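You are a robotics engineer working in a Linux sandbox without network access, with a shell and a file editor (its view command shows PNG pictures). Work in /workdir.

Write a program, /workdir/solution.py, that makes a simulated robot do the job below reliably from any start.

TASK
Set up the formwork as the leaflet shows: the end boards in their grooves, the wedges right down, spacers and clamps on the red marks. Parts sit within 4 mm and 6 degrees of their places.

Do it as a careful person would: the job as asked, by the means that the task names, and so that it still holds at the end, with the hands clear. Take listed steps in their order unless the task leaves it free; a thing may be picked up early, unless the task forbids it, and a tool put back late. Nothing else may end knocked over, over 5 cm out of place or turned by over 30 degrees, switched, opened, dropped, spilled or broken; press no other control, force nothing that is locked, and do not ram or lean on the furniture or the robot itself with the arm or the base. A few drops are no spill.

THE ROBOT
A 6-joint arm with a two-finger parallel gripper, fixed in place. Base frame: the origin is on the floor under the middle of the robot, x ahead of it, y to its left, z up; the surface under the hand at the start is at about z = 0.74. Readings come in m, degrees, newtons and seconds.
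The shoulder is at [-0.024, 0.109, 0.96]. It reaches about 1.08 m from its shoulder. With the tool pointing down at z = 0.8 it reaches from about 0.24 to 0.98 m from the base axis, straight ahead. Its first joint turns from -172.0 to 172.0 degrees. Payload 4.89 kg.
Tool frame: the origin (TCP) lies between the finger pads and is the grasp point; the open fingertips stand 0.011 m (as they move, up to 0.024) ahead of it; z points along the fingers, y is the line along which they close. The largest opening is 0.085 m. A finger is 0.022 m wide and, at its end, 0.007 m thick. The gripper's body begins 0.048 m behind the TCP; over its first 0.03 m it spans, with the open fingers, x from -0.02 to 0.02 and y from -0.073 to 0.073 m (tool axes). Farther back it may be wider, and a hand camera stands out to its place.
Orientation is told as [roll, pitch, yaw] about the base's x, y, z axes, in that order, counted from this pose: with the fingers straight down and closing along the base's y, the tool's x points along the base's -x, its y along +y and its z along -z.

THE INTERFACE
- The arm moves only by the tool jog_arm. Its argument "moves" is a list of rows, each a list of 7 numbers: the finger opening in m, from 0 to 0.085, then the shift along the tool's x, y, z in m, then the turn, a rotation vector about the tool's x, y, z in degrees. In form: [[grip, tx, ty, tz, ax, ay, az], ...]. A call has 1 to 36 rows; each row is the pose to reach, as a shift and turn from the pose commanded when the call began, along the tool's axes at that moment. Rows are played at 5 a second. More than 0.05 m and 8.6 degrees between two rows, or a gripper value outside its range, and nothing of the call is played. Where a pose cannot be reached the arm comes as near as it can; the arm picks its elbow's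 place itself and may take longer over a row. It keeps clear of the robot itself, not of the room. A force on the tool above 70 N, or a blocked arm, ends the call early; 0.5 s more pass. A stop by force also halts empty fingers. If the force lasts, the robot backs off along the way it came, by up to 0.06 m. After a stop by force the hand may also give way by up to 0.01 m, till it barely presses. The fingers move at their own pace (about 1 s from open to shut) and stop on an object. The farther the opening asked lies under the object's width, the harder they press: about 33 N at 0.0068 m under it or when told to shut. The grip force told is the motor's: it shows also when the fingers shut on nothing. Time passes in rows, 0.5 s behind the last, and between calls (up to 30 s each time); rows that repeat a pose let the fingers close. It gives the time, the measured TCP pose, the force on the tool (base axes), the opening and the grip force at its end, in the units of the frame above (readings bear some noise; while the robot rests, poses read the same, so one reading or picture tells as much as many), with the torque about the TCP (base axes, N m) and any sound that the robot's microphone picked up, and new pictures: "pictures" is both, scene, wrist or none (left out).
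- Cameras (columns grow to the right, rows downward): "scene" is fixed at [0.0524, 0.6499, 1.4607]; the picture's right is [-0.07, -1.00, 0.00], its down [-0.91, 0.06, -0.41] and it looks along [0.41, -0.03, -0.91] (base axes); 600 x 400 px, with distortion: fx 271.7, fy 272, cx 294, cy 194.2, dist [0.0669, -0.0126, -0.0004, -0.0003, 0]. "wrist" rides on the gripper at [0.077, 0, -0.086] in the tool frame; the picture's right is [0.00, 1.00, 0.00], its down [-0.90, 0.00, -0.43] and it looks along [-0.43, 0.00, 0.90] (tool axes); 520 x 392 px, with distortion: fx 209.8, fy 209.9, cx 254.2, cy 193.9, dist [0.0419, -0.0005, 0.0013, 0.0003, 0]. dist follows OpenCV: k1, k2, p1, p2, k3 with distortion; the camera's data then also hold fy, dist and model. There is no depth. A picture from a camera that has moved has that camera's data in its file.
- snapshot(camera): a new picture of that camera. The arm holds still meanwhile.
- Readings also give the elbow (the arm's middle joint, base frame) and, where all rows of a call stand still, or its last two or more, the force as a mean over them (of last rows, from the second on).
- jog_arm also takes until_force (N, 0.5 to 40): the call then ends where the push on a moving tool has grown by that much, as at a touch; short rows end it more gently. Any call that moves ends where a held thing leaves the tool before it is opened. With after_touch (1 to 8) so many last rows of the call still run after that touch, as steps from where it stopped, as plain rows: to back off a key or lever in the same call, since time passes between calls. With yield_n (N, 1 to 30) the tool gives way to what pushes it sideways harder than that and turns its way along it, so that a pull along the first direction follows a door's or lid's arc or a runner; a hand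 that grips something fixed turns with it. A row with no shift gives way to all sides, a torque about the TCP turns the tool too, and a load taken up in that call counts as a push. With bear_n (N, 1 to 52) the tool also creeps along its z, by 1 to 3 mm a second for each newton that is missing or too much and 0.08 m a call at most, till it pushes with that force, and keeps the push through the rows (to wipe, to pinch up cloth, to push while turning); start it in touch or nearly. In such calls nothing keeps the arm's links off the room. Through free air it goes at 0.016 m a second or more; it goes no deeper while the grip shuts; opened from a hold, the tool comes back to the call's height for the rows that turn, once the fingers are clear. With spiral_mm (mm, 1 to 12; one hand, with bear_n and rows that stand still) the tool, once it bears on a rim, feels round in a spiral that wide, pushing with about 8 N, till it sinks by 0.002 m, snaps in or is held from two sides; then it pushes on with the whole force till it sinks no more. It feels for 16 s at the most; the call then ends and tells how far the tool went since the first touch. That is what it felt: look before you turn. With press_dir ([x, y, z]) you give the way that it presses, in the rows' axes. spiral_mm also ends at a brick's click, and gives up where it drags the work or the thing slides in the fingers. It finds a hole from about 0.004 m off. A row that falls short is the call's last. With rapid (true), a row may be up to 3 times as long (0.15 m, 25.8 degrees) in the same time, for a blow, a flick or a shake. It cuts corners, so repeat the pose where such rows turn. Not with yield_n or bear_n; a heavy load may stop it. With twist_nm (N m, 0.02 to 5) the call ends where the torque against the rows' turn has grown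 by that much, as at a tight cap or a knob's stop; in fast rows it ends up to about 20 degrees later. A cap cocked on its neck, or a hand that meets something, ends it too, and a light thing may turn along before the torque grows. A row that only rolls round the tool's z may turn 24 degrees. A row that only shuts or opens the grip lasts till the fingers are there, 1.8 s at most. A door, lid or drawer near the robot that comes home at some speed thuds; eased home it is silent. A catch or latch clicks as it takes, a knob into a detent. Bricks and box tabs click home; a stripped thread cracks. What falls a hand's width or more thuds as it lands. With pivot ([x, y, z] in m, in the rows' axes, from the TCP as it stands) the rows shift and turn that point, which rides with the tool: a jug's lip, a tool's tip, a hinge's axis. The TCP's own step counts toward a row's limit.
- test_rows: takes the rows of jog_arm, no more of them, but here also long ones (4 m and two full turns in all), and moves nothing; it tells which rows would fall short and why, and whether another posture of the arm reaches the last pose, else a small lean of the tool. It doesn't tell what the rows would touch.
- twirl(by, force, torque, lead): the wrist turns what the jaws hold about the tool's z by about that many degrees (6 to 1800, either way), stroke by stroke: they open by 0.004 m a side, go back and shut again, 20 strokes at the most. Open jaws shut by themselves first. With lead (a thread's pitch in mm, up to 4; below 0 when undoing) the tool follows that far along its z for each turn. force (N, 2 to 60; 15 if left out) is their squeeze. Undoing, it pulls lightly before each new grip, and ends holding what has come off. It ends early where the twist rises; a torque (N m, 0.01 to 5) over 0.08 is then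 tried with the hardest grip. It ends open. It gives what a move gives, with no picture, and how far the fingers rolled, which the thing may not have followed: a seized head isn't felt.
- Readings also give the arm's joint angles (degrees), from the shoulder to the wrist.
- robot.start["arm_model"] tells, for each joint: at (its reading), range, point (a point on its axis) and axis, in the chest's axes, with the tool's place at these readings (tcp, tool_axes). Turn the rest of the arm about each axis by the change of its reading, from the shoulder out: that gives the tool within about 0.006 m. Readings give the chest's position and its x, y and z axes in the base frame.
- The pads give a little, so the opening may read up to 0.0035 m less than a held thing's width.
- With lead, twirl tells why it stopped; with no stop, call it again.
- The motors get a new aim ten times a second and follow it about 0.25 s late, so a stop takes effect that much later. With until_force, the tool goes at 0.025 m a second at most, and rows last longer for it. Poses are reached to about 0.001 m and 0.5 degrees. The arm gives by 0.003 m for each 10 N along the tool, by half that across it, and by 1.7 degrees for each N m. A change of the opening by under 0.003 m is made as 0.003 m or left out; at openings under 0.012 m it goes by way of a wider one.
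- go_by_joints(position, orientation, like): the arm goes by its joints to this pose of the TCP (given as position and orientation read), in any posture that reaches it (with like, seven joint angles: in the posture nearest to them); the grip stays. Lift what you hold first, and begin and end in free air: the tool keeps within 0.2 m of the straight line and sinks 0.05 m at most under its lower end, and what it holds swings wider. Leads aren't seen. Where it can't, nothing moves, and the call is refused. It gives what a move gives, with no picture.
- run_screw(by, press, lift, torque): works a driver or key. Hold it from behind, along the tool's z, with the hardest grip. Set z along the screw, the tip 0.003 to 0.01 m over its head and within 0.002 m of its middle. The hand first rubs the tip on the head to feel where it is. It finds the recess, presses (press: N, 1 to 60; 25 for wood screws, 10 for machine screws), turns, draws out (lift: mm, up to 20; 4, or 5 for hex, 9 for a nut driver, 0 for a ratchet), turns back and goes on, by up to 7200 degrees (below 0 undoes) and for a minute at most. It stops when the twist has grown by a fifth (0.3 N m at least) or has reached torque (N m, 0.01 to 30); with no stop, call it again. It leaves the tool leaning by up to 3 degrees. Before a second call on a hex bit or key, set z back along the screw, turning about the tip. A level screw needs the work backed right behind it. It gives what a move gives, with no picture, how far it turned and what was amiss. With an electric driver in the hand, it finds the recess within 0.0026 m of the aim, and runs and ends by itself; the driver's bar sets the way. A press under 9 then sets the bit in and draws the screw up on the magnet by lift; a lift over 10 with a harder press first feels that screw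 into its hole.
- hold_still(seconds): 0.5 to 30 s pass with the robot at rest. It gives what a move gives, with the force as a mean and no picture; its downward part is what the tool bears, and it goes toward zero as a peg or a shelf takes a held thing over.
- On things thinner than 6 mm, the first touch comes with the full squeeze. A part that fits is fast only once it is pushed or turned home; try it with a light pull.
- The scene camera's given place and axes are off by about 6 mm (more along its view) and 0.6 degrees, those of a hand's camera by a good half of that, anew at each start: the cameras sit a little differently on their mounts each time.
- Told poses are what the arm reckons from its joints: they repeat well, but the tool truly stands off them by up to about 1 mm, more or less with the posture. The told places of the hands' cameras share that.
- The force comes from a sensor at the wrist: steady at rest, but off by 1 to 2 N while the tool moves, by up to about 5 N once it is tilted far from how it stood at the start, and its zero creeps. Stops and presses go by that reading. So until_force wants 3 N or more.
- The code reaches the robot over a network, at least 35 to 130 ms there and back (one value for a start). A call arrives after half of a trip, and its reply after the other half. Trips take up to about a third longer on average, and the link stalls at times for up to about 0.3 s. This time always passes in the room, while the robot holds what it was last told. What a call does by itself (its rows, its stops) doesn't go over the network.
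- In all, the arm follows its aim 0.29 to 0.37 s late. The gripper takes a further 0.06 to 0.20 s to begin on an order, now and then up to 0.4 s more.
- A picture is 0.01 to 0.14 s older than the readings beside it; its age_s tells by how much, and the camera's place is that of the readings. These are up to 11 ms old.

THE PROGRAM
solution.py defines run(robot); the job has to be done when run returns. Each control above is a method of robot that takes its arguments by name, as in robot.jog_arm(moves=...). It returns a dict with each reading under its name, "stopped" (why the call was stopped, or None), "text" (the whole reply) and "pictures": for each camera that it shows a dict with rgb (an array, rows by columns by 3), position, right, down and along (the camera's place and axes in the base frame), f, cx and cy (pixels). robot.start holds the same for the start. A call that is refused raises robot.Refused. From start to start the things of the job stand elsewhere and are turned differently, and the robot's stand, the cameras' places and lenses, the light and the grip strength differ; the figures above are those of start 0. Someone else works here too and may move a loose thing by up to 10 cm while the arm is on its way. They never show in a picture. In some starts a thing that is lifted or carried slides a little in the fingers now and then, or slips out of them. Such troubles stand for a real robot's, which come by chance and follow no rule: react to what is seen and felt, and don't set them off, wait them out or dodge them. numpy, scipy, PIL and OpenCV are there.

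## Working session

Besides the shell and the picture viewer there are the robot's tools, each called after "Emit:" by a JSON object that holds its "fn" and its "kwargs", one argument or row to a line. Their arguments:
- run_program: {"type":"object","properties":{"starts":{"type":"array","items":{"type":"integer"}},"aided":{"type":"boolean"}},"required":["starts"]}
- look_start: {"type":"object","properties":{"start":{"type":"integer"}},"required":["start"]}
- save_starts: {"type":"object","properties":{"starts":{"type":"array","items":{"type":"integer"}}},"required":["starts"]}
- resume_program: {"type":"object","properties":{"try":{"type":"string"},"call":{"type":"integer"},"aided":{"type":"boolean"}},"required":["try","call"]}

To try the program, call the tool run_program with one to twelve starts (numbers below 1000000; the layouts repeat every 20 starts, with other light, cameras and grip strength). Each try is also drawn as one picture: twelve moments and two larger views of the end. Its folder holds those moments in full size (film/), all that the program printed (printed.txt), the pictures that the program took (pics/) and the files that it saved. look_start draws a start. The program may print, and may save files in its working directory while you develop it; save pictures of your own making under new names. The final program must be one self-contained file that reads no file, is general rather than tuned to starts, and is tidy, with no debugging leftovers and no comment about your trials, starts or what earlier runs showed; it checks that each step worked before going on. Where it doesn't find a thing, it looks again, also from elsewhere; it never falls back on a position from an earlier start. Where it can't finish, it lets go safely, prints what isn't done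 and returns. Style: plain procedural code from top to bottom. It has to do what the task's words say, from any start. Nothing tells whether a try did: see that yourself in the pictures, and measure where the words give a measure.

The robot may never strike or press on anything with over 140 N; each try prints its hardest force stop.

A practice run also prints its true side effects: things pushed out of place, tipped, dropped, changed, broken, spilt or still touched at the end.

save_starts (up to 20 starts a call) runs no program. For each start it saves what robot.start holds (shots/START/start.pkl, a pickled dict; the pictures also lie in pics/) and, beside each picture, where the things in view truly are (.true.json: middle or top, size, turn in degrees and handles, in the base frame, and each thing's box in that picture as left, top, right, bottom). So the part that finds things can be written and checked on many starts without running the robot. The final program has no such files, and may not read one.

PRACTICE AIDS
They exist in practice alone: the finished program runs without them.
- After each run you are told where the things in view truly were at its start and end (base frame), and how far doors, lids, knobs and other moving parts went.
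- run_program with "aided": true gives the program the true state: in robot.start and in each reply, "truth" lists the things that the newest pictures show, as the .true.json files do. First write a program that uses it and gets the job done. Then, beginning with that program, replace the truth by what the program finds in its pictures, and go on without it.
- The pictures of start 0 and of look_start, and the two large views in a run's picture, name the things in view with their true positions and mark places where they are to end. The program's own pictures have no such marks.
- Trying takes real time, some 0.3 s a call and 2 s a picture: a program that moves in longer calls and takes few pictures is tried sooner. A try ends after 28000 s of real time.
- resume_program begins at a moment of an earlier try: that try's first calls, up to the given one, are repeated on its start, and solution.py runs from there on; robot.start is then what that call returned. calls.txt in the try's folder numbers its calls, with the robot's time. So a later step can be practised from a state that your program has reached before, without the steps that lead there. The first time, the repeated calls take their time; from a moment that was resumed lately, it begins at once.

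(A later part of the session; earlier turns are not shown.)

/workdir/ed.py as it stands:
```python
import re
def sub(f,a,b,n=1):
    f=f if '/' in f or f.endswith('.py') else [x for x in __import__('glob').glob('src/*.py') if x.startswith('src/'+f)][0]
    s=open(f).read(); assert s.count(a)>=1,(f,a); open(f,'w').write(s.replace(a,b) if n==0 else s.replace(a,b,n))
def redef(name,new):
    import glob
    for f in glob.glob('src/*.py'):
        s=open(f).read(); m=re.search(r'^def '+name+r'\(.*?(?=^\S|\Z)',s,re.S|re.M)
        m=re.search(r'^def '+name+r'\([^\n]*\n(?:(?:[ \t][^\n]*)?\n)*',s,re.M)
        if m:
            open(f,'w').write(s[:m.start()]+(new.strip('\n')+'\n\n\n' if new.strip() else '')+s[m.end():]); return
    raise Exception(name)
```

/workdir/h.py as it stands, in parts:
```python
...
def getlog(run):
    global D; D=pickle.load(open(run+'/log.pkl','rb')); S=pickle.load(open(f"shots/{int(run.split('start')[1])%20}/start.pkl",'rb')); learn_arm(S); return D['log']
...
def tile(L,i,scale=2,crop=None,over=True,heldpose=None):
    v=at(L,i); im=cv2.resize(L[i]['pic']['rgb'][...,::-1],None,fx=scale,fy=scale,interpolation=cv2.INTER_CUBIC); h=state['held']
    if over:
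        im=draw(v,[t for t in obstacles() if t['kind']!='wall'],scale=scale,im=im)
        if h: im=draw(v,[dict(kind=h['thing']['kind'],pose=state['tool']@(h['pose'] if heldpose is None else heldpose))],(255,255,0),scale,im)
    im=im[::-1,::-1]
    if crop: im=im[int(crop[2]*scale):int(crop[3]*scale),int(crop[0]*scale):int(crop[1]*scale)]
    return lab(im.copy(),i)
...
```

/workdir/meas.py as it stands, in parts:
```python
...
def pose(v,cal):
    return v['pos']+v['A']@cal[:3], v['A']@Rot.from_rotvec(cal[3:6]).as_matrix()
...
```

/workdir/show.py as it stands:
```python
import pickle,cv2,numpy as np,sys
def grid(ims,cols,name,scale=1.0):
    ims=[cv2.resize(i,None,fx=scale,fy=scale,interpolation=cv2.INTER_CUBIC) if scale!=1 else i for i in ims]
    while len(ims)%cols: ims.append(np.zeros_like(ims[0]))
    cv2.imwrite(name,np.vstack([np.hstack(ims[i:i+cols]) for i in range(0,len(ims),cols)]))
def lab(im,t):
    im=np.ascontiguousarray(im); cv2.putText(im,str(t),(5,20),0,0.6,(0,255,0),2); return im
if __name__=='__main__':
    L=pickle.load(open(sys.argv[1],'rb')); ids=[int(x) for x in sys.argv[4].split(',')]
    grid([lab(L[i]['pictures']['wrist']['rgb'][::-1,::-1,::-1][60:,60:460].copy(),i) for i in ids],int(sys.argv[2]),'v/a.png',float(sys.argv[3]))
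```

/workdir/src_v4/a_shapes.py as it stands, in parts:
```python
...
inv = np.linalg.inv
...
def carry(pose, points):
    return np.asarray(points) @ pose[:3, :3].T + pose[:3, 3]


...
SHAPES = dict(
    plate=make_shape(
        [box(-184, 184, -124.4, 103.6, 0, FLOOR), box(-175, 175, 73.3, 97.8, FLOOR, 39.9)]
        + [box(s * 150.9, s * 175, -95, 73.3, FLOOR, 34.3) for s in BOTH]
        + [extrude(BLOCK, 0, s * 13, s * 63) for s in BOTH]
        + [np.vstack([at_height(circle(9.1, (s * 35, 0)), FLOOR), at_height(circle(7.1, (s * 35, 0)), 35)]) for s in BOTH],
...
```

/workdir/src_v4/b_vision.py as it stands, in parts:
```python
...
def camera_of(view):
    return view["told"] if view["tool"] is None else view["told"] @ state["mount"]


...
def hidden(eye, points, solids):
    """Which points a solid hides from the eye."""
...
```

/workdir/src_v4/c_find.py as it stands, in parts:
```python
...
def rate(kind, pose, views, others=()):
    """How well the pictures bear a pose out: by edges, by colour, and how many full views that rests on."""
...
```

```bash
cd /workdir && cat t22.py; cat > t45.py <<'E'
exec(open('h.py').read())
L=getlog('runs/027_start99')
cv2.imwrite('v/a.png',np.vstack([np.hstack([tile(L,i,1.25) for i in r]) for r in ((88,90),(110,121))]))
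E
python t45.py
```

```text
exec(open('h.py').read())
def rep(run,end,n=5,drop=None):
    L=getlog('runs/'+run); V=[at(L,i) for i in range(end-n,end)]
    s=carry(camera_of(V[0]),(0,0,0)); 
    # spot = common look-at point
    A=sum(np.eye(3)-np.outer(d,d) for d in [v['tool'][:3,:3]@(-.26,0,.966) for v in V]); b=sum((np.eye(3)-np.outer(d,d))@camera_of(v)[:3,3] for v in V for d in [v['tool'][:3,:3]@(-.26,0,.966)])
    spot=np.linalg.solve(A,b); t0=time.time(); w,k,p=likeliest(V,spot)
    pl=inv(state['plate']['pose']); print(run,end,'%.2f'%w,k,k and (carry(pl@p,SHAPES[k]['middle']).round(1),(pl@p)[2,:3].round(2)),f'{time.time()-t0:.0f}s',
      'truth',[(carry(pl,np.array(t['centre'])*1000).round(),t['tilt']) for t in L[end-1]['truth'] or [] if k and NAMES_.get(t['name'],[0])[0]==k and norm(np.array(t['centre'])*1000-spot)<150],flush=True)
NAMES_=NAMES; NAMES=dict(side="side board", end="end board", wedge="wedge", spacer="spacer", bar="bar", pipe="pipe", clamp="clamp")
if __name__=='__main__':
    for a in sys.argv[1:]:
        r,e=a.split(':'); [rep(r.replace('/','_start'),int(x)) for x in e.split(',')]
```

View /workdir/v/a.png

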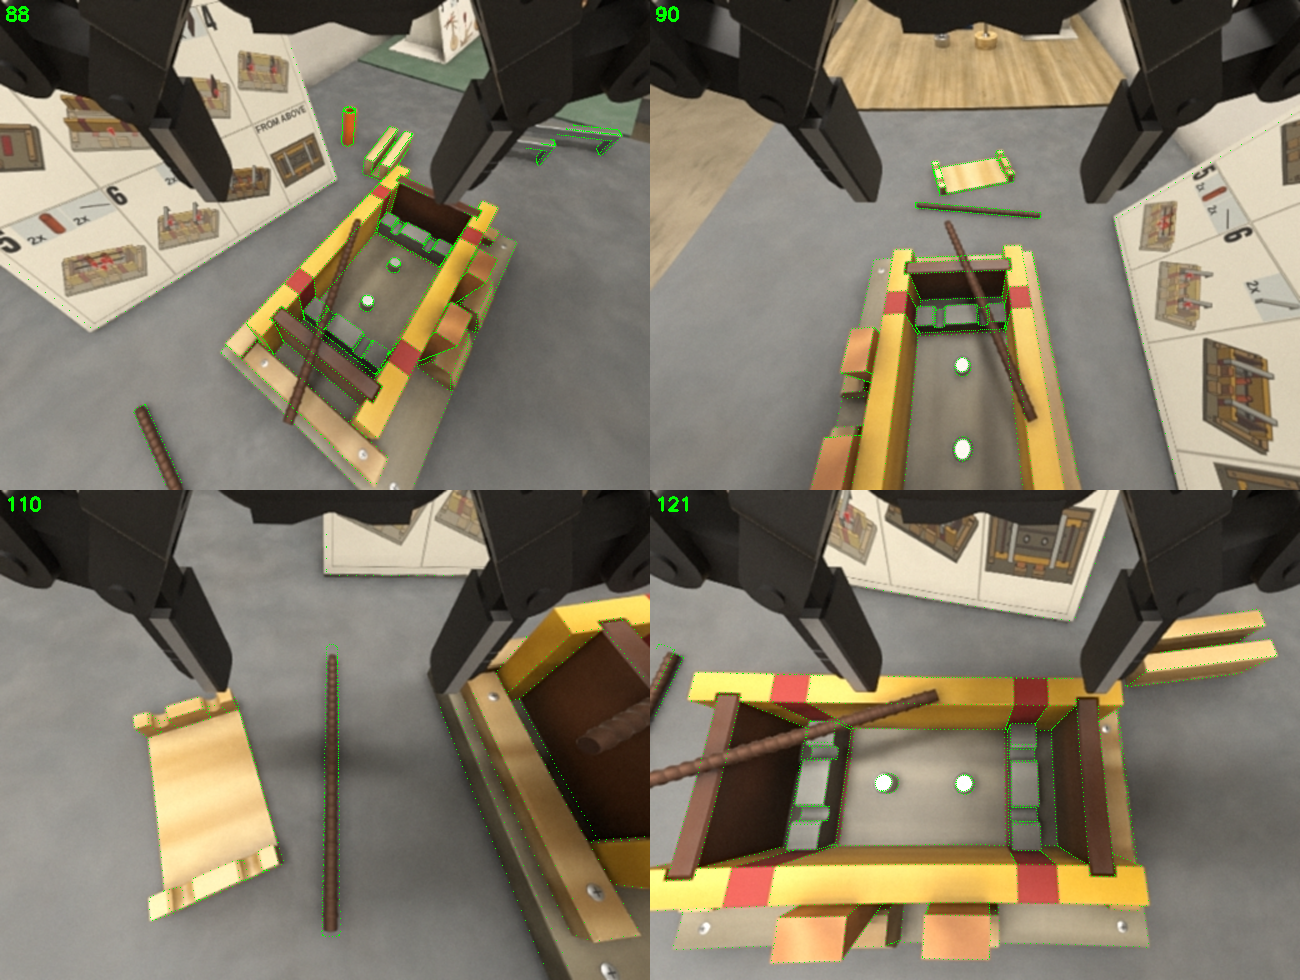

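```bash
cd /workdir && cat > /tmp/e.py <<'E'
from ed import *
redef('merit','''def borrowed(kind, pose, views, twin):
    """The share of a thing that, in the pictures, merely covers another of its kind."""
    shape, back = SHAPES[kind], inv(twin["pose"])
    points = carry(back @ pose, shape["probes"][::len(shape["probes"]) // 40])
    eyes = [carry(back, camera_of(view)[:3, 3]) for view in views]
    return np.mean([hidden(eye, 3 * points - 2 * eye, shape["solids"]) & ~hidden(eye, points, shape["solids"]) for eye in eyes])


def merit(kind, pose, views, others):
    """One figure for how surely a thing has a pose."""
    edges, colour, amount = rate(kind, pose, views, others)
    own = 1 - max([0] + [borrowed(kind, pose, views, twin) for twin in others if twin["kind"] == kind])
    return edges * min(1, colour / 0.55) * min(1, own / 0.85) * amount / (amount + 0.12)
''')
E
PYTHONPATH=. python /tmp/e.py; sed -i 's/^NAMES_=NAMES;.*/NAMES_=TNAMES/' t22.py
export OMP_NUM_THREADS=1 OPENBLAS_NUM_THREADS=1
python t22.py 027/99:88,93,98,105,110,121,134,168,173,178 > /tmp/a.txt 2>&1 &
for s in 42 44 45; do grep likeliest runs/027_start$s/trace.txt | sed 's/  */ /g' | cut -c1-70 | sed "s/^/$s /"; done > /tmp/old.txt
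args=$(for s in 42 44 45; do echo -n "027/$s:$(grep 'likeliest 5' runs/027_start$s/trace.txt | sed 's/.* p\([0-9]*\)\].*/\1/' | paste -sd,) "; done); python t22.py $args > /tmp/b.txt 2>&1; wait; cut -c1-170 /tmp/a.txt | sed 's/array//g'; cut -c1-70 /tmp/b.txt | sed 's/array//g' | paste - /tmp/old.txt | cut -c1-130
```

```text
027_start99 88 0.62 bar (([-82.6,  21.9,  95.1]), ([-0.  ,  0.71,  0.7 ])) 13s truth [(([-82.,  23.,  96.]), 90)]
027_start99 93 0.65 bar (([-82.5,  21.7,  94.5]), ([-0.  ,  0.47,  0.88])) 13s truth [(([-82.,  23.,  96.]), 90)]
027_start99 98 0.28 bar (([-545.9,  -81.3,   63.9]), ([ 0.6 , -0.62,  0.51])) 12s truth [(([-287.,   28.,    5.]), 90)]
027_start99 105 0.52 bar (([-81.6,  21.5,  95.7]), ([-0.  ,  0.85,  0.53])) 12s truth [(([-287.,   28.,    5.]), 90)]
027_start99 110 0.30 bar (([-545.6,  -92.6,   65.7]), ([ 0.61, -0.67,  0.41])) 12s truth [(([-287.,   28.,    5.]), 90)]
027_start99 121 0.29 bar (([-287.5,   27.8,   16. ]), ([-0.,  0.,  1.])) 12s truth [(([-287.,   28.,    5.]), 90)]
027_start99 134 0.29 bar (([-287.4,   27.4,   16.1]), ([-0.,  0.,  1.])) 12s truth [(([-287.,   28.,    5.]), 90)]
027_start99 168 0.54 bar (([-81.6,  21.6,  95.8]), ([-0.01,  0.76,  0.65])) 11s truth [(([-295.,   29.,    5.]), 90)]
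027_start99 173 0.85 bar (([-295.4,   28.6,    4.6]), ([-0.,  0.,  1.])) 12s truth [(([-295.,   29.,    5.]), 90)]
027_start99 178 0.48 bar (([-591.1,  -44. ,   31.9]), ([ 0.05,  0.31, -0.95])) 12s truth [(([-295.,   29.,    5.]), 90)]
027_start42 47 0.72 wedge (([111.8, 158.4,  42.7]), ([-0.,  	42 [349 c144 p47] likeliest 5 0.72 wedge [111.8 158.4 42.7] up[-0.0, 
027_start42 52 0.72 wedge (([111.6, 158.5,  43.1]), ([-0.,  	42 [389 c154 p52] likeliest 5 0.72 wedge [111.6 158.5 43.1] up[-0.0, 
027_start42 80 0.60 bar (([-429.1, -121.7,    5.4]), ([-0., 	42 [622 c257 p80] likeliest 5 0.76 bar [-426.6 -115.3 20.6] up[0.0, 0
027_start42 85 0.76 bar (([-426.7, -115.3,   20.5]), ([-0.  	42 [662 c267 p85] likeliest 5 0.76 bar [-426.6 -115.3 20.5] up[-0.0, 
027_start42 85 0.76 bar (([-426.7, -115.3,   20.5]), ([-0.  	42 [662 c267 p85] likeliest 5 0.59 rack [-424. -85.3 10.2] up[-0.0, 0
027_start42 90 0.66 rack (([-424.1,  -85.2,   10.3]), ([-0.,	42 [702 c277 p90] likeliest 5 0.66 rack [-424.1 -85.2 10.3] up[-0.0, 
027_start42 98 0.65 bar (([  1.2, -24.4,  43.1]), ([-0.,  0.	42 [770 c303 p98] likeliest 5 0.65 bar [ 1.2 -24.4 43.1] up[-0.0, 0.0
027_start42 103 0.71 bar (([  1.4, -24.7,  43.2]), ([0., 0.,	42 [811 c313 p103] likeliest 5 0.71 bar [ 1.4 -24.7 43.2] up[0.0, 0.0
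027_start44 62 0.62 bar (([-28. ,  26.3,  61.8]), ([ 0.35, -	42 [901 c355 p115] likeliest 4 0.83 pipe [298.7 245.3 34.8] up[-0.0, 
027_start44 67 0.63 bar (([-28.7,  26.3,  61.2]), ([-0.35, -	42 [919 c363 p119] likeliest 4 0.87 pipe [298.7 245.5 34.9] up[-0.0, 
027_start44 80 0.87 bar (([-350.3,  -47.6,    5.3]), ([0., 0	44 [514 c211 p62] likeliest 5 0.62 bar [-28. 26.3 61.8] up[0.35, -0.9
027_start44 85 0.86 bar (([-350.6,  -47.7,    5.2]), ([0., 0	44 [556 c221 p67] likeliest 5 0.63 bar [-28.7 26.3 61.2] up[0.35, -0.
027_start44 93 0.87 bar (([-351.7,  -47.7,    5.3]), ([0., 0	44 [675 c266 p80] likeliest 5 0.87 bar [-350.2 -47.6 5.3] up[0.0, 0.0
027_start44 98 0.85 bar (([-351.7,  -47.7,    5.3]), ([0., 0	44 [715 c276 p85] likeliest 5 0.85 bar [-350.6 -47.7 5.2] up[0.0, 0.0
027_start44 116 0.85 pipe (([389.7, 241.6,  34.8]), ([0., 0.	44 [781 c301 p93] likeliest 5 0.87 bar [-351.7 -47.7 5.3] up[0.0, 0.0
027_start44 121 0.90 pipe (([389.2, 241.5,  34.7]), ([0., 0.	44 [822 c311 p98] likeliest 5 0.86 bar [-351.7 -47.7 5.3] up[0.0, 0.0
027_start45 42 0.68 wedge (([156.4, 128.9,  42.6]), ([0., 0.	44 [954 c367 p116] likeliest 5 0.85 pipe [389.7 241.6 34.8] up[0.0, 0
027_start45 47 0.73 wedge (([156.1, 129.1,  42.7]), ([0., 0.	44 [990 c377 p121] likeliest 5 0.90 pipe [389.2 241.5 34.7] up[0.0, 0
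027_start45 70 0.62 spacer (([308.8,  57. ,  13.2]), ([ 0., 	45 [331 c125 p42] likeliest 5 0.68 wedge [156.4 128.9 42.6] up[0.0, 0
027_start45 75 0.64 spacer (([309.1,  57.3,  13.3]), ([ 0., 	45 [372 c135 p47] likeliest 5 0.73 wedge [156.1 129.1 42.7] up[0.0, 0
027_start45 88 0.78 bar (([-408.1,  -54.8,   16.6]), ([0., 0	45 [566 c214 p70] likeliest 5 0.62 spacer [308.8 57. 13.2] up[0.0, -0
027_start45 93 0.79 bar (([-408. ,  -55. ,   16.6]), ([0., 0	45 [608 c224 p75] likeliest 5 0.64 spacer [309.1 57.3 13.3] up[0.0, -
027_start45 106 0.82 bar (([-336.8,   12. ,    5.3]), ([0., 	45 [730 c268 p88] likeliest 5 0.78 bar [-408.1 -54.9 16.6] up[0.0, 0.
027_start45 111 0.83 bar (([-336.9,   13. ,    5.3]), ([0., 	45 [768 c278 p93] likeliest 5 0.79 bar [-408. -55. 16.6] up[0.0, 0.0,
027_start45 124 0.86 pipe (([417.6,  89.8,  34.9]), ([0., 0.	45 [889 c324 p106] likeliest 5 0.82 bar [-336.8 12. 5.3] up[0.0, 0.0,
027_start45 129 0.89 pipe (([417.5,  90. ,  34.8]), ([0., 0.	45 [929 c334 p111] likeliest 5 0.82 bar [-336.9 13. 5.3] up[0.0, 0.0,
	45 [1041 c378 p124] likeliest 5 0.86 pipe [417.5 89.7 34.9] up[0.0, 0.0, 
	45 [1078 c388 p129] likeliest 5 0.89 pipe [417.5 90. 34.8] up[0.0, 0.0, 1
```

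```bash
cd /workdir && cat mk.sh && ls && cat src/x_dev.py 2>/dev/null || cat x_dev.py
```

```text
cat src/[a-z]_*.py > solution.py; [ "$1" = final ] || cat x_dev.py >> solution.py; python -c "import solution" && wc -l solution.py
cal.pkl
cols.pkl
ed.py
explore_base.py
h.py
held.pkl
m2.py
m3.py
m_parts.py
m_plate.py
meas.py
mk.sh
mkres.py
ov.py
ovm.py
pics
plate.pkl
plates.pkl
runs
shots
show.py
solution.py
src
src_v1
src_v2
src_v3
src_v4
start0
sv.py
t0.py
t1.py
t10.py
t11.py
t12.py
t13.py
t14.py
t15.py
t16.py
t17.py
t18.py
t19.py
t2.py
t20.py
t21.py
t22.py
t23.py
t24.py
t25.py
t26.py
t27.py
t28.py
t29.out
t29.py
t3.py
t30.py
t31.py
t32.py
t33.py
t34.py
t35.py
t36.py
t37.py
t38.py
t39.py
t4.py
t40.py
t41.py
t42.py
t43.py
t44.py
t45.py
t5.py
t6.py
t7.py
t8.py
t9.py
tr.sh
v
x_dev.py
x_survey.py
x_track.py


import sys, pickle, time, traceback, copy
np.set_printoptions(precision=1, suppress=True, linewidth=200)
LOG, TXT, WALL = [], [], [0, 0]
_print = print
def print(*a):
    if sys.exc_info()[0] not in (None, Trouble): say('Error', traceback.format_exc())
    say('PRINT', *a); state['prints'] = state.get('prints', 0) + ('slipped' not in a[0]); state['slips'] = state.get('slips', 0) + ('slipped' in a[0])
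    if 'slipped' in a[0]: return
    if 'set up' in a[0] or 'Not done' in a[0]: _print(*a, state['slips'], 'slips', state['prints'] - 1, 'other')
    if state['prints'] == LIMIT and 'Not done' not in a[0] and 'Stopped' not in a[0]: raise RuntimeError('enough trouble')
LIMIT = 9
KEEP = ("side", "end", "wedge", "spacer")
DROPS = 3
DICE = np.random.default_rng(int(time.time() * 1000) % 100000)
def say(*a):
    TXT.append(f"[{state.get('reply', {}).get('clock', 0):.0f} c{state.get('calls', 0)} p{len(LOG)}] " + ' '.join(str(x) for x in a))
def loc(T):
    L = inv(state['plate']['pose']) @ T
    return f"{L[:3, 3]} {Rotation.from_matrix(L[:3, :3]).as_euler('xyz', degrees=True)}"
def six(T): return f"{T[:3, 3]}{turn_of(T)}"
def hook(name, after=None, before=None):
    f = globals()[name]
    def g(*a, **k):
        ctx = before(*a, **k) if before else None
        r = f(*a, **k)
        if after: after(r, ctx, *a, **k)
        return r
    globals()[name] = g
class Spy:
    def __init__(self, robot): self.r = robot; self.start = robot.start; self.Refused = robot.Refused
    def jog_arm(self, **k):
        state['calls'] = state.get('calls', 0) + 1
        h = state['held']
        if h and 'fate' not in h: h['fate'] = int(DICE.integers(2, 45)) if DROPS > state.get('drops', 0) and DICE.random() < 0.5 and not any(l in KEEP for l in [h['thing']['kind']]) else 10 ** 6
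        if h and state['grip'] == 0 and h['fate'] < len(k['moves']) and 'until_force' not in k:
            n = h['fate']; h['fate'] = 10 ** 6; state['drops'] = state.get('drops', 0) + 1
            rows = [list(x) for x in k['moves'][:n + 3]]
            for x in rows[n:]: x[0] = min(0.085, h['width'] / 1000 + 0.007)
            self.r.jog_arm(moves=rows); r = dict(self.r.jog_arm(moves=[[0] * 7])); state['calls'] += 1
            r['stopped'] = 'test drop'; say('DROP', h['thing']['kind'], r['width']); return r
        if h and 'until_force' not in k: h['fate'] -= len(k['moves'])
        t = time.time(); r = self.r.jog_arm(**k); WALL[0] += time.time() - t
        odd = [l for l in r['text'].split('\n') if ':' not in l or 'sound' in l or 'hear' in l]
        if not r['stopped'] and ('short' in r['text'] or 'reach' in r['text']): say('SHORT', r['text'][:300])
        if (r['stopped'] and 'as much as was asked' not in r['stopped']) or odd: say('STOP', r['stopped'], odd, r['width'], r['force'])
        return r
    def snapshot(self, **k):
        state['calls'] = state.get('calls', 0) + 1
        t = time.time(); r = self.r.snapshot(**k); WALL[1] += time.time() - t; h = state['held']
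        LOG.append(dict(pic=r['pictures'][k['camera']], camera=k['camera'], tool=state['tool'], opening=state['opening'], truth=r.get('truth'), mount=state['mount'], bias=state['bias'], table=state['table'], calls=state['calls'], grip=state['grip'],
                        things=[dict(t) for t in state['things']], held=h and dict(h, thing=dict(h['thing']))))
        return r
hook('fill', before=lambda p: say('=== fill', p))
hook('search', after=lambda r, c, *a, **k: say('search', f'{time.process_time() - c[1]:.0f}s', *[f"\n      {t['kind']} {loc(t['pose'])}" for t in c[0] if t['pose'] is not None and (len(c[0]) < 6 or abs(t['pose'][2, 2]) < 0.9)], 'lacking', [t['kind'] for t in lacking()]), before=lambda *a, **k: (lacking(), time.process_time()))
hook('take', before=lambda plan, goals: say('take', plan['thing']['kind'], lie(plan['thing']['kind'], plan['thing']['pose']), 'cost %.1f' % plan['cost'], 'grasp', plan['grasp'][:3, 3], 'slant %.0f' % slant(plan['thing']['pose'] @ plan['turn'] @ plan['grasp']), plan['width'], plan['opening']),
     after=lambda r, c, *a: say('  taken', state['opening'], state['reply']['grip_force'], state['force']))
hook('review', before=lambda *a: [(t, t['pose']) for t in obstacles()],
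     after=lambda r, c, *a: [say('  review', t['kind'], 'LOST ' + loc(p) if t['pose'] is None else six(inv(p) @ t['pose'])) for t, p in c if t['pose'] is None or norm(t['pose'][:3, 3] - p[:3, 3]) > 2.5])
hook('look_at_load', before=lambda *a: state['held']['pose'], after=lambda r, c, *a: (norm((inv(c) @ state['held']['pose'])[:3, 3]) > 1.2 or norm(turn_of(inv(c) @ state['held']['pose'])) > 1) and say('  inhand', six(inv(c) @ state['held']['pose'])))
hook('line_up', after=lambda r, c, *a: say('  lined', (inv(r[0]['pose']) @ r[1])[:3, 3], 'goal', r[0]['place'] or lie(state['held']['thing']['kind'], r[0]['pose']), 'slant %.0f' % slant(state['tool'])))
hook('steer', before=lambda t: state['calls'], after=lambda r, c, t: say('  steer', state['calls'] - c, six(inv(t @ state['held']['pose']) @ state['tool'] @ state['held']['pose'])))
hook('creep', after=lambda r, c, g, f, *a: r or f == 4 or say('  touch', f, '%.1f short' % norm(state['tool'][:3, 3] - g[:3, 3]), state['force']))
hook('lower', after=lambda r, c, goal, pose: say('  lower', '%.1f' % r, six(inv(pose) @ state['tool'] @ state['held']['pose']), state['force']))
hook('inspect', before=lambda: [(t, t['pose']) for t in obstacles() if t['place']],
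     after=lambda r, c: [say('  inspect', t['kind'], 'LOST' if t['pose'] is None else f"{t['place']} {six(inv(home(t['place'])) @ t['pose'])}") for t, p in c if t['pose'] is None or norm(t['pose'][:3, 3] - p[:3, 3]) > 0.7 or not t.get('told') and not t.update(told=1)])
def lie(kind, p):
    l = inv(state['plate']['pose']) @ p
    return f"{carry(l, SHAPES[kind]['middle'])} up{[round(float(x), 2) for x in l[2, :3]]}"
hook('hunt', before=lambda s: say('hunt', carry(inv(state['plate']['pose']), s)[:2], [t['kind'] for t in lacking()]))
hook('likeliest', after=lambda r, c, v, s, *a: say('  likeliest', len(v), '%.2f' % r[0], r[1], r[1] and lie(r[1], r[2])))
hook('put_away', before=lambda: say('put_away'))
hook('drag', before=lambda t, tool, m: say('drag', t['kind'], lie(t['kind'], t['pose']), m))
hook('make_room', before=lambda t: say('make_room', t['kind'], lie(t['kind'], t['pose'])))
MOVES = 1
def mislead(place):
    L = [t for t in loose_parts() if t['kind'] == place[0] and not on_plate(t)]
    if len(L) and state.get('moves', 0) < MOVES and DICE.random() < 0.15:
        t = L[DICE.integers(len(L))]
        for _ in range(50):
            m = frame(middle_of(t)); a = DICE.uniform(0, 6.3); p = shifted(m @ spin(z=DICE.uniform(-25, 25)) @ inv(m) @ t['pose'], DICE.uniform(8, 100) * np.array([cos(a), sin(a), 0]))
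            if gap(body_of(t['kind'], p), obstacles(t)) > 3 and on_bench(t['kind'], p):
                say('DROP (moved)', t['kind'], lie(t['kind'], t['pose']), '->', lie(t['kind'], p)); t['pose'] = p; state['moves'] = state.get('moves', 0) + 1; break
hook('fill', before=mislead)
hook('press', before=lambda t: say('press', t['kind']))
_run = run
def run(robot):
    try:
        _run(Spy(robot))
    except Exception:
        _print(traceback.format_exc()[-60:]); say(traceback.format_exc())
    finally:
        for p in STEPS:
            if part_at(p): say('END', p, six(inv(home(p)) @ part_at(p)['pose']))
        say('cpu', round(time.process_time()), 'wall jog/snap', np.round(WALL))
        open('trace.txt', 'w').write('\n'.join(TXT) + '\n')
        pickle.dump(dict(log=LOG, plate=state.get('plate'), things=state['things']), open('log.pkl', 'wb'))
```

```bash
cd /workdir && wc -l src/*.py && cat src/c_find.py
```

```text
  272 src/a_shapes.py
  229 src/b_vision.py
  242 src/c_find.py
  161 src/c_more.py
  208 src/d_move.py
  125 src/e_plan.py
  192 src/f_form.py
  529 src/g_task.py
 1958 total
# ---------------------------------------------------------------- finding things

# Ranges of log(red / green) and log(green / blue), counted from the table's grey.
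COLOURS = dict(plate=(0.45, 1.6, -0.35, 0.45), leaflet=(-0.12, 0.16, -0.1, 0.3), stand=(0.03, 0.28, 0.13, 0.56),
               rack=(0.03, 0.28, 0.13, 0.56), side=(-0.1, 0.42, 0.33, 2), end=(0.08, 0.56, -0.08, 0.34), wedge=(0.19, 0.52, 0.15, 0.7),
               spacer=(-0.07, 0.08, -0.09, 0.12), bar=(0.1, 0.4, 0.04, 0.45), pipe=(0.48, 1.1, 0.33, 1.5), clamp=(-0.07, 0.08, -0.1, 0.1))
PIXEL = 2.0
FIXED = ("plate", "wall", "leaflet")


def resting(kind, turn):
    """A part's pose when it rests on the floor, turned in a given way, with its middle over the origin."""
    shape = SHAPES[kind]
    pose = turn @ frame(-shape["middle"])
    return raised(pose, -carry(pose, shape["corners"])[:, 2].min())


# The ways in which a thing may rest: first the usual one, then those of a thing that has fallen.
UPRIGHT = np.eye(4)
ON_END = spin(y=90)
FALLEN = dict(side=[spin(x=90), spin(x=-90)], end=[spin(x=90), ON_END], wedge=[spin(x=86.6), ON_END],
              spacer=[spin(x=90), spin(x=180)], bar=[UPRIGHT], pipe=[ON_END], clamp=[spin(x=90), spin(x=180)])
USUAL = {kind: raised(UPRIGHT, dict(bar=16.5, wedge=3).get(kind, 0)) for kind in SHAPES}

# The half turns that keep a part's outline and move only its grooves or notches.
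FLIPS = dict(side=spin(z=180), spacer=frame((0, 0, 27), (180, 0, 0)))


def tinted(chroma, kind):
    low, high = np.reshape(COLOURS[kind], (2, 2)).T
    return ((chroma > low) & (chroma < high)).all(-1)


def outline_from_above(kind, rest):
    """The height of a resting thing's upper outline, and that outline's points and directions."""
    shape = SHAPES[kind]
    points, along = carry(rest, shape["edge"]), shape["along"] @ rest[:3, :3].T
    if kind == "plate":
        keep = abs(points[:, 2] - MARKS[0][0, 2]) < 0.1
    elif kind == "leaflet":
        keep = (points[:, 2] < 3) & (points[:, 1] < -95)
    else:
        keep = ((shape["flanks"] @ (rest[2, :3] + 0.01)).prod(1) <= 0) & (abs(along[:, 2]) < 0.5)
        keep &= ~hidden(carry(inv(rest), (0, 0, 1e5)), shape["edge"] + 0.5 * rest[2, :3], shape["solids"])
        keep &= ~hidden(carry(inv(rest), (0, 0, 1e5)), shape["edge"], shape["solids"])
        keep &= points[:, 2] > np.percentile(points[keep, 2], 75) - 11
    return np.median(points[keep, 2]), points[keep, :2], np.arctan2(along[keep, 1], along[keep, 0])


def edge_map(views, kind, floor, z):
    """The edges beside a kind's colour, laid on a level plane and averaged over the pictures."""
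    points = np.dstack([floor, np.full(floor.shape[:2], z)])
    total, count = np.zeros((*floor.shape[:2], 2), np.float32), np.full(floor.shape[:2], 0.7, np.float32)
    for view in views:
        pixels = project(view, points).astype(np.float32)
        ray = points - camera_of(view)[:3, 3]
        seen = lookup(view["free"], pixels, cv2.INTER_NEAREST) * np.clip(-3 * ray[..., 2] / norm(ray, axis=2) - 1.4, 0, 1)
        if not seen.any():
            continue
        image = lookup(view["image"], pixels)
        dx, dy = (cv2.Sobel(image, -1, *order) / 8 / (image.mean(2, keepdims=True) + 25) for order in ((1, 0), (0, 1)))
        xx, yy, xy = (dx * dx).sum(2), (dy * dy).sum(2), (dx * dy).sum(2)
        beside = cv2.dilate(tinted(lookup(view["chroma"], pixels), kind).astype(np.uint8), np.ones((3, 3)))
        total += np.dstack([xx - yy, 2 * xy]) * (seen * beside / (xx + yy + (2 * view["grain"] + 0.03) ** 2))[..., None]
        count += seen
    return total / count[..., None]


def guesses(kind, rest, views, area, most):
    """The likeliest poses of a thing that rests in a given way within an area (frame, x0, x1, y0, y1)."""
    ground, x0, x1, y0, y1 = area
    height, points, direction = outline_from_above(kind, rest)
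    half = int(norm(points, axis=1).max() / PIXEL) + 2
    grid = np.dstack(np.meshgrid(np.arange(x0 / PIXEL - half, x1 / PIXEL + half), np.arange(y0 / PIXEL - half, y1 / PIXEL + half))) * PIXEL
    edges = edge_map(views, kind, grid @ ground[:2, :2].T + ground[:2, 3], ground[2, 3] + height)
    best, best_yaw = np.full(grid.shape[:2], -1, np.float32), np.zeros(grid.shape[:2])
    yaws = np.arange(-30, 30, 1.0) if kind == "leaflet" else np.linspace(0, 180, int(1.6 * half), endpoint=False)
    for yaw in yaws:
        cells = (points @ spin(z=yaw)[:2, :2].T / PIXEL + half).round().astype(int)
        angle = 2 * (direction + np.radians(yaw + 90))
        match = 0
        for layer, values in enumerate((np.cos(angle), np.sin(angle))):
            kernel = np.zeros((2 * half + 1,) * 2, np.float32)
            np.add.at(kernel, (cells[:, 1], cells[:, 0]), values / len(points))
            match = match + cv2.filter2D(edges[..., layer], -1, kernel, borderType=cv2.BORDER_CONSTANT)
        best_yaw[match > best] = yaw
        best = np.maximum(best, match)
    peaks = (best == cv2.dilate(best, np.ones((7, 7)))) & (best > 0.08)
    peaks[:half], peaks[-half:], peaks[:, :half], peaks[:, -half:] = False, False, False, False
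    order = np.argsort(-best[peaks])[:most]
    return [ground @ frame((*place, 0), (0, 0, yaw)) @ rest for place, yaw in zip(grid[peaks][order], best_yaw[peaks][order])]


def rate(kind, pose, views, others=()):
    """How well the pictures bear a pose out: by edges, by colour, and how many full views that rests on."""
    shape = SHAPES[kind]
    edges, colours = [], []
    for view in views:
        edges.append(support(view, kind, pose, others))
        toward = carry(inv(pose), camera_of(view)[:3, 3]) - shape["skin"]
        front = (toward * shape["facing"]).sum(1) > 0.3 * norm(toward, axis=1)
        skin = shape["skin"][front][::max(1, front.sum() // 120)]
        skin = skin[in_sight(view, kind, pose, skin, others)]
        if len(skin):
            colours.append(tinted(lookup(view["chroma"], project(view, carry(pose, skin))), kind))
    edges = np.concatenate(edges)
    if len(edges) < 15 or not colours:
        return 0.0, 0.0, 0.0
    crisp = (shape["flanks"] == 0).all((1, 2))
    return edges.mean(), np.concatenate(colours).mean(), len(edges) / (0.6 * crisp.sum() + 0.1 * (~crisp).sum())


def facing(views, kind, pose, most=6):
    """The nearest pictures that have a thing in their frame."""
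    shape = SHAPES[kind]
    points = carry(pose, shape["probes"][::len(shape["probes"]) // 20])
    worth = [lookup(view["free"], project(view, points), cv2.INTER_NEAREST).mean()
             / norm(camera_of(view)[:3, 3] - points.mean(0)) for view in views]
    return [views[index] for index in np.argsort(worth)[::-1][:most] if worth[index] > 0]


def borrowed(kind, pose, views, twin):
    """The share of a thing that, in the pictures, merely covers another of its kind."""
    shape, back = SHAPES[kind], inv(twin["pose"])
    points = carry(back @ pose, shape["probes"][::len(shape["probes"]) // 40])
    eyes = [carry(back, camera_of(view)[:3, 3]) for view in views]
    return np.mean([hidden(eye, 3 * points - 2 * eye, shape["solids"]) & ~hidden(eye, points, shape["solids"]) for eye in eyes])


def merit(kind, pose, views, others):
    """One figure for how surely a thing has a pose."""
    edges, colour, amount = rate(kind, pose, views, others)
    own = 1 - max([0] + [borrowed(kind, pose, views, twin) for twin in others if twin["kind"] == kind])
    return edges * min(1, colour / 0.55) * min(1, own / 0.85) * amount / (amount + 0.12)


def evidence(kind, pose, views, others=()):
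    """The count of edge points that the pictures show, less those that they should show and don't."""
    return sum((support(view, kind, pose, others) - 0.35).sum() for view in views)


def half_turned(kind, pose):
    middle = frame(carry(pose, SHAPES[kind]["middle"]))
    return middle @ spin(z=180) @ inv(middle) @ pose


def check_flip(thing, views, margin):
    """Turns a part's pose over if the pictures show its grooves or notches on the other face."""
    kind = thing["kind"]
    if kind in FLIPS:
        others, turned = obstacles(thing), thing["pose"] @ FLIPS[kind]
        if evidence(kind, turned, views, others) > evidence(kind, thing["pose"], views, others) + margin:
            thing["pose"] = fit(kind, turned, views, others, reaches=(2, 1.5))


def overlaps(kind, pose, things, depth=2.8):
    points = np.vstack([SHAPES[kind]["probes"], SHAPES[kind]["core"]])
    return gap(np.insert(carry(pose, points), 3, 0, 1), things, 0) < -depth


def on_bench(kind, pose):
    """Whether a pose lies on the bench and off the leaflet, whose print has edges of every sort."""
    middle = carry(pose, SHAPES[kind]["middle"])
    x, y, _ = carry(inv(state["plate"]["pose"]), middle)
    leaflets = [thing for thing in obstacles() if thing["kind"] == "leaflet"]
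    if carry(pose, SHAPES[kind]["corners"])[:, 2].min() < state["table"] - 4:
        return False
    return abs(x) < 605 and -410 < y < 440 and not any(distance(carry(inv(each["pose"]), middle), [UNDER_SHEET]) < 10 for each in leaflets)


def candidates(kind, rest, views, area, most):
    """Fitted poses, each with the pictures that show it, for a thing that rests in a given way."""
    known = obstacles()
    doubt = np.add(ON_TABLE, (0, 0, 3 * (kind == "wedge"), 0, 0, 0))
    reaches = (12, 8, 5, 3, 2, 1.5) if kind == "leaflet" else (3, 2, 1.5)
    for guess in guesses(kind, rest, views, area, most):
        near = facing(views, kind, guess)
        if not near or not on_bench(kind, guess) or rate(kind, guess, near, known)[1] < 0.15:
            continue
        starts = [guess] if np.allclose(rest[:3, :3], np.eye(3)) else [guess, half_turned(kind, guess)]
        pose = max((fit(kind, start, near, known, doubt, reaches=reaches) for start in starts), key=lambda each: merit(kind, each, near, known))
        if kind == "leaflet" or not overlaps(kind, pose, known):
            yield pose, near


def lacking(kind=None):
    return [thing for thing in state["things"] if thing["pose"] is None and kind in (None, thing["kind"])]


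def search(views, area):
    """Gives poses to the things that lack one, the best borne out first; faint and fallen ones are only noted for a closer look."""
    found, wanted, doubtful = [], lacking(), []
    for sure, fallen in ((0.54, False), (0.4, True)):
        for kind in filter(lacking, SHAPES):
            for rest in [resting(kind, turn) for turn in FALLEN.get(kind, ())] if fallen else [USUAL[kind]]:
                found += [[None, kind, pose, near] for pose, near in candidates(kind, rest, views, area, 6)]
        while found:
            for entry in found:
                if entry[0] is None:
                    entry[0] = merit(*entry[1:], obstacles())
            worth, kind, pose, near = max(found, key=lambda entry: entry[0])
            if worth < sure:
                break
            thing = lacking(kind)[0]
            thing["pose"] = pose
            doubtful += [thing] * (fallen and kind != "leaflet")
            found = [entry for entry in found if lacking(entry[1]) and not overlaps(entry[1], entry[2], [thing])]
            for entry in found:
                if norm(entry[2][:3, 3] - pose[:3, 3]) < SHAPES[kind]["radius"] + 100:
                    entry[0] = None
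    for thing in wanted:
        if thing["pose"] is not None:
            check_flip(thing, facing(views, thing["kind"], thing["pose"]), 0)
    for thing in doubtful:
        thing.update(last=middle_of(thing), pose=None)
    return doubtful


def middle_of(thing):
    return carry(thing["pose"], SHAPES[thing["kind"]]["middle"])


def lose(thing):
    """Forgets a thing's pose. One that is missed twice in one place, having been found there again, is merely faint."""
    faint = thing["last"] is not None and norm(thing["last"] - middle_of(thing)) < 4
    thing.update(last=middle_of(thing), pose=None, place=None, searches=0, faint=faint)


def review(views, within=350):
    """Refits the loose things that some pictures show well; those that are gone lose their pose."""
    for thing in obstacles():
        kind, pose, others = thing["kind"], thing["pose"], obstacles(thing)
        near = [view for view in facing(views, kind, pose) if norm(camera_of(view)[:3, 3] - pose[:3, 3]) < within]
        if kind in FIXED or thing["place"] or not near or rate(kind, pose, near, others)[2] < 0.3:
            continue
        height = 2 if kind == "wedge" and len(near) > 2 else 0.15
        thing["pose"] = fit(kind, pose, near, others, (2, 2, height, 0.02, 0.02, 2), reaches=(4, 3, 2, 1.5))
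        check_flip(thing, near, 8)
        if not thing["faint"] and merit(kind, thing["pose"], near, others) < 0.3 and rate(kind, thing["pose"], near, others)[0] < 0.6:
            lose(thing)
```

```bash
cd /workdir && sh mk.sh && cat src/c_more.py
```

```text
2056 solution.py


# ---------------------------------------------------------------- finding a part that lies any way

SPHERE = Rotation.random(150, 0).apply((0, 0, 1))


def fresh_edges(view, kind):
    """A picture's edge map, kept only beside a kind's colour, off the edges of known things and off all print and gloss."""
    keep = cv2.dilate(tinted(view["chroma"], kind).astype(np.uint8), np.ones((5, 5))) & view["free"]
    for thing in obstacles():
        _, pixels, normal = edges_in(view, thing["kind"], thing["pose"], obstacles(thing))
        along = normal[:, ::-1] * (-2.5, 2.5)
        cv2.polylines(keep, list(np.stack([pixels - along, pixels + along], 1).round().astype(np.int32)), False, 0, 2)
        if thing["kind"] in ("leaflet", "clamp"):
            for piece in SHAPES[thing["kind"]]["pieces"]:
                blank(dict(view, free=keep), carry(thing["pose"], piece), 4)
    return view["grid"] * keep[..., None]


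def agreement(view, edges, points, along):
    """How well an edge map bears out lines that run through some points in space."""
    pixels = project(view, points)
    x, y = np.moveaxis(project(view, points + along) - pixels, -1, 0)
    found = lookup(edges, pixels)
    return (found[..., 0] * (y * y - x * x) - found[..., 1] * 2 * x * y) / (x * x + y * y + 0.02)


def strokes(view, edges):
    """The straight stretches of an edge map, each as the rays to its two ends."""
    found = [cv2.createLineSegmentDetector(cv2.LSD_REFINE_STD, 0.9, 0.6, 1.2).detect(layer.astype(np.uint8))[0]
             for layer in (view["image"][..., 0], view["image"][..., 2])]
    ends = np.concatenate([np.zeros((1, 1, 4))] + [each for each in found if each is not None]).reshape(-1, 2, 2)
    strength = norm(lookup(edges, np.linspace(ends[:, 0], ends[:, 1], 9, axis=1)), axis=2).mean(1)
    worth = strength * norm(ends[:, 1] - ends[:, 0], axis=1)
    lens = np.vstack([np.c_[np.diag(view["focal"]), view["centre"]], (0, 0, 1)])
    flat = cv2.undistortPoints(ends[np.argsort(-worth)[:80]].reshape(-1, 1, 2), lens, np.array(view["dist"], float))
    return np.insert(flat.reshape(-1, 2, 2), 2, 1, 2) @ camera_of(view)[:3, :3].T


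def lines_in_space(views, maps, spot, most):
    """The ends of straight edges near a spot that several pictures agree on, the best first."""
    seen = [(camera_of(view)[:3, 3], strokes(view, edges)) for view, edges in zip(views, maps)]
    lines = []
    for (eye, rays), (other_eye, other_rays) in permutations(seen, 2):
        normal = np.cross(other_rays[:, 0], other_rays[:, 1])
        depth = normal @ (other_eye - eye) / (rays @ normal.T + 1e-12)
        ends = (eye + rays[:, :, None] * depth[..., None]).transpose(0, 2, 1, 3)
        toward = ends.mean(2) - other_eye
        between = (np.cross(other_rays[:, 0], toward) * np.cross(toward, other_rays[:, 1])).sum(2) > 0
        lines.append(ends[between & (depth > 0).all(1) & (ends[..., 2] > state["table"] + 3).all(2) & (norm(ends - spot, axis=3) < 330).all(2)])
    lines = np.concatenate(lines)
    lines = lines[norm(lines[:, 1] - lines[:, 0], axis=1) > 12]
    for leaflet in [thing for thing in obstacles() if thing["kind"] == "leaflet"]:
        lines = lines[distance(carry(inv(leaflet["pose"]), lines.mean(1)), [UNDER_SHEET]) > 10][:30000]
    if not len(lines):
        return []
    length = norm(lines[:, 1] - lines[:, 0], axis=1)
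    points, along = np.linspace(lines[:, 0], lines[:, 1], 9, axis=1), (lines[:, 1] - lines[:, 0]) / length[:, None]
    worth = np.mean([agreement(view, edges, points, along[:, None]).mean(1).clip(0, 0.7) for view, edges in zip(views, maps)], axis=0)
    worth *= length.clip(0, 100) ** 0.3
    best = []
    while len(best) < most and worth.max() > 0:
        index = worth.argmax()
        best.append(lines[index])
        worth[(norm(np.cross(lines - lines[index, 0], along[index]), axis=2) < 6).all(1)] = 0
        worth[index] = 0
    return best


@cache
def outlines_of(kind):
    """For each direction of view, the indices of some edge points and some skin points that it shows."""
    shape, edges, skins = SHAPES[kind], [], []
    for direction in SPHERE:
        shown = ((shape["flanks"] @ direction).prod(1) <= 0) & ~hidden(direction * 1e4, shape["edge"], shape["solids"])
        front = (shape["facing"] @ direction > 0.05) & ~hidden(direction * 1e4, shape["skin"], shape["solids"])
        for table, indices, count in ((edges, np.flatnonzero(shown), 40), (skins, np.flatnonzero(front), 12)):
            table.append(indices[np.linspace(0, len(indices) - 1, count).astype(int)])
    return np.array(edges), np.array(skins)


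def rough_merit(kind, poses, views, maps):
    """A quick figure for each of many poses, from edge maps and colour."""
    shape, turns, places = SHAPES[kind], poses[:, :3, :3].transpose(0, 2, 1), poses[:, None, :3, 3]
    edges, colour = 0, 0
    for view, picture in zip(views, maps):
        toward = (turns @ (camera_of(view)[:3, 3] - poses[:, :3, 3])[..., None])[..., 0] - shape["middle"]
        outline, skin = (table[(toward @ SPHERE.T).argmax(1)] for table in outlines_of(kind))
        edges += agreement(view, picture, shape["edge"][outline] @ turns + places, shape["along"][outline] @ turns).mean(1)
        colour += lookup(tinted(view["chroma"], kind).astype(np.float32), project(view, shape["skin"][skin] @ turns + places)).mean(1)
    sunk = (shape["corners"] @ turns + places)[..., 2].min(1) < state["table"] - 4
    return edges * (0.3 + colour / len(views)) * ~sunk


def many_frames(shifts, turns):
    poses = np.tile(np.eye(4), (len(shifts), 1, 1))
    poses[:, :3, :3], poses[:, :3, 3] = turns.as_matrix(), shifts
    return poses


def poses_along(kind, line, count, dice):
    """Random poses in which an edge of a part lies on a line."""
    shape, length = SHAPES[kind], norm(line[1] - line[0])
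    reach = shape["along"] * 0.4 * min(length, 2 * shape["half"].max())
    roomy = np.flatnonzero((distance(shape["edge"] + reach, shape["solids"]) < 1) & (distance(shape["edge"] - reach, shape["solids"]) < 1))
    if not len(roomy):
        return np.zeros((0, 4, 4))
    chosen, direction = dice.choice(roomy, count), (line[1] - line[0]) / length
    halfway = shape["along"][chosen] * dice.choice(BOTH, (count, 1)) + direction
    turns = (Rotation.from_rotvec(direction * dice.uniform(0, 2 * np.pi, (count, 1)))
             * Rotation.from_rotvec(np.pi * halfway / norm(halfway, axis=1, keepdims=True)))
    return many_frames(line.mean(0) - turns.apply(shape["edge"][chosen]), turns)


def distinct(kind, poses, worth, most):
    """The best of some poses that differ from each other and clear the known things."""
    shape, best = SHAPES[kind], []
    centres = poses[:, :3, :3] @ shape["middle"] + poses[:, :3, 3]
    spans = np.einsum("nij,j,nkj->nik", poses[:, :3, :3], shape["half"], poses[:, :3, :3])
    worth = worth.copy()
    for _ in range(8 * most):
        index = worth.argmax()
        if len(best) == most or worth[index] <= 0:
            break
        if not overlaps(kind, poses[index], obstacles(), 6):
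            best.append(poses[index])
        apart = norm(centres - centres[index], axis=1)
        worth[apart < shape["radius"]] *= 0.9
        worth[apart + norm(spans - spans[index], axis=(1, 2)) < 7] = 0
    return best


def rough_poses(kind, views, spot):
    """Rough poses for a part that may lie any way near a spot, found from its straight edges."""
    dice = np.random.default_rng(0)
    maps = [fresh_edges(view, kind) for view in views]
    blurred = [cv2.GaussianBlur(edges, (0, 0), 1.6) for edges in maps]
    batches = [poses_along(kind, line, 4000, dice) for line in lines_in_space(views, maps, spot, 12)]
    middle, angle = frame(SHAPES[kind]["middle"]), (1 / SHAPES[kind]["half"][[[1, 2], [0, 2], [0, 1]]].max(1)).clip(0, 0.05)
    for most, step in ((40, 2.5), (20, 1.5), (8, 0)):
        batches = [batch for batch in batches if len(batch)]
        if not batches:
            return []
        best = distinct(kind, np.concatenate(batches), np.concatenate([rough_merit(kind, batch, views, blurred) for batch in batches]), most)
        batches = [pose @ middle @ many_frames(dice.normal(0, step, (250, 3)), Rotation.from_rotvec(dice.normal(0, step, (250, 3)) * angle))
                   @ inv(middle) for pose in best]
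    return best


def any_way(kind, views, spot, hints):
    """Fitted poses for a part that may lie any way near a spot."""
    known, middle = obstacles(), frame(SHAPES[kind]["middle"])
    fits = [fit(kind, pose, views, known, ANY_WAY, reaches=(4, 3, 2, 1.5)) for pose in hints + rough_poses(kind, views, spot)]
    if fits:
        top = max(fits, key=lambda pose: merit(kind, pose, views, known))
        fits += [fit(kind, top @ middle @ turn @ inv(middle), views, known, ANY_WAY, reaches=(4, 3, 2, 1.5))
                 for turn in (spin(x=180), spin(y=180), spin(z=180), spin(x=90), spin(x=-90))]
    return [pose for pose in fits if on_bench(kind, pose) and not overlaps(kind, pose, known)]
```

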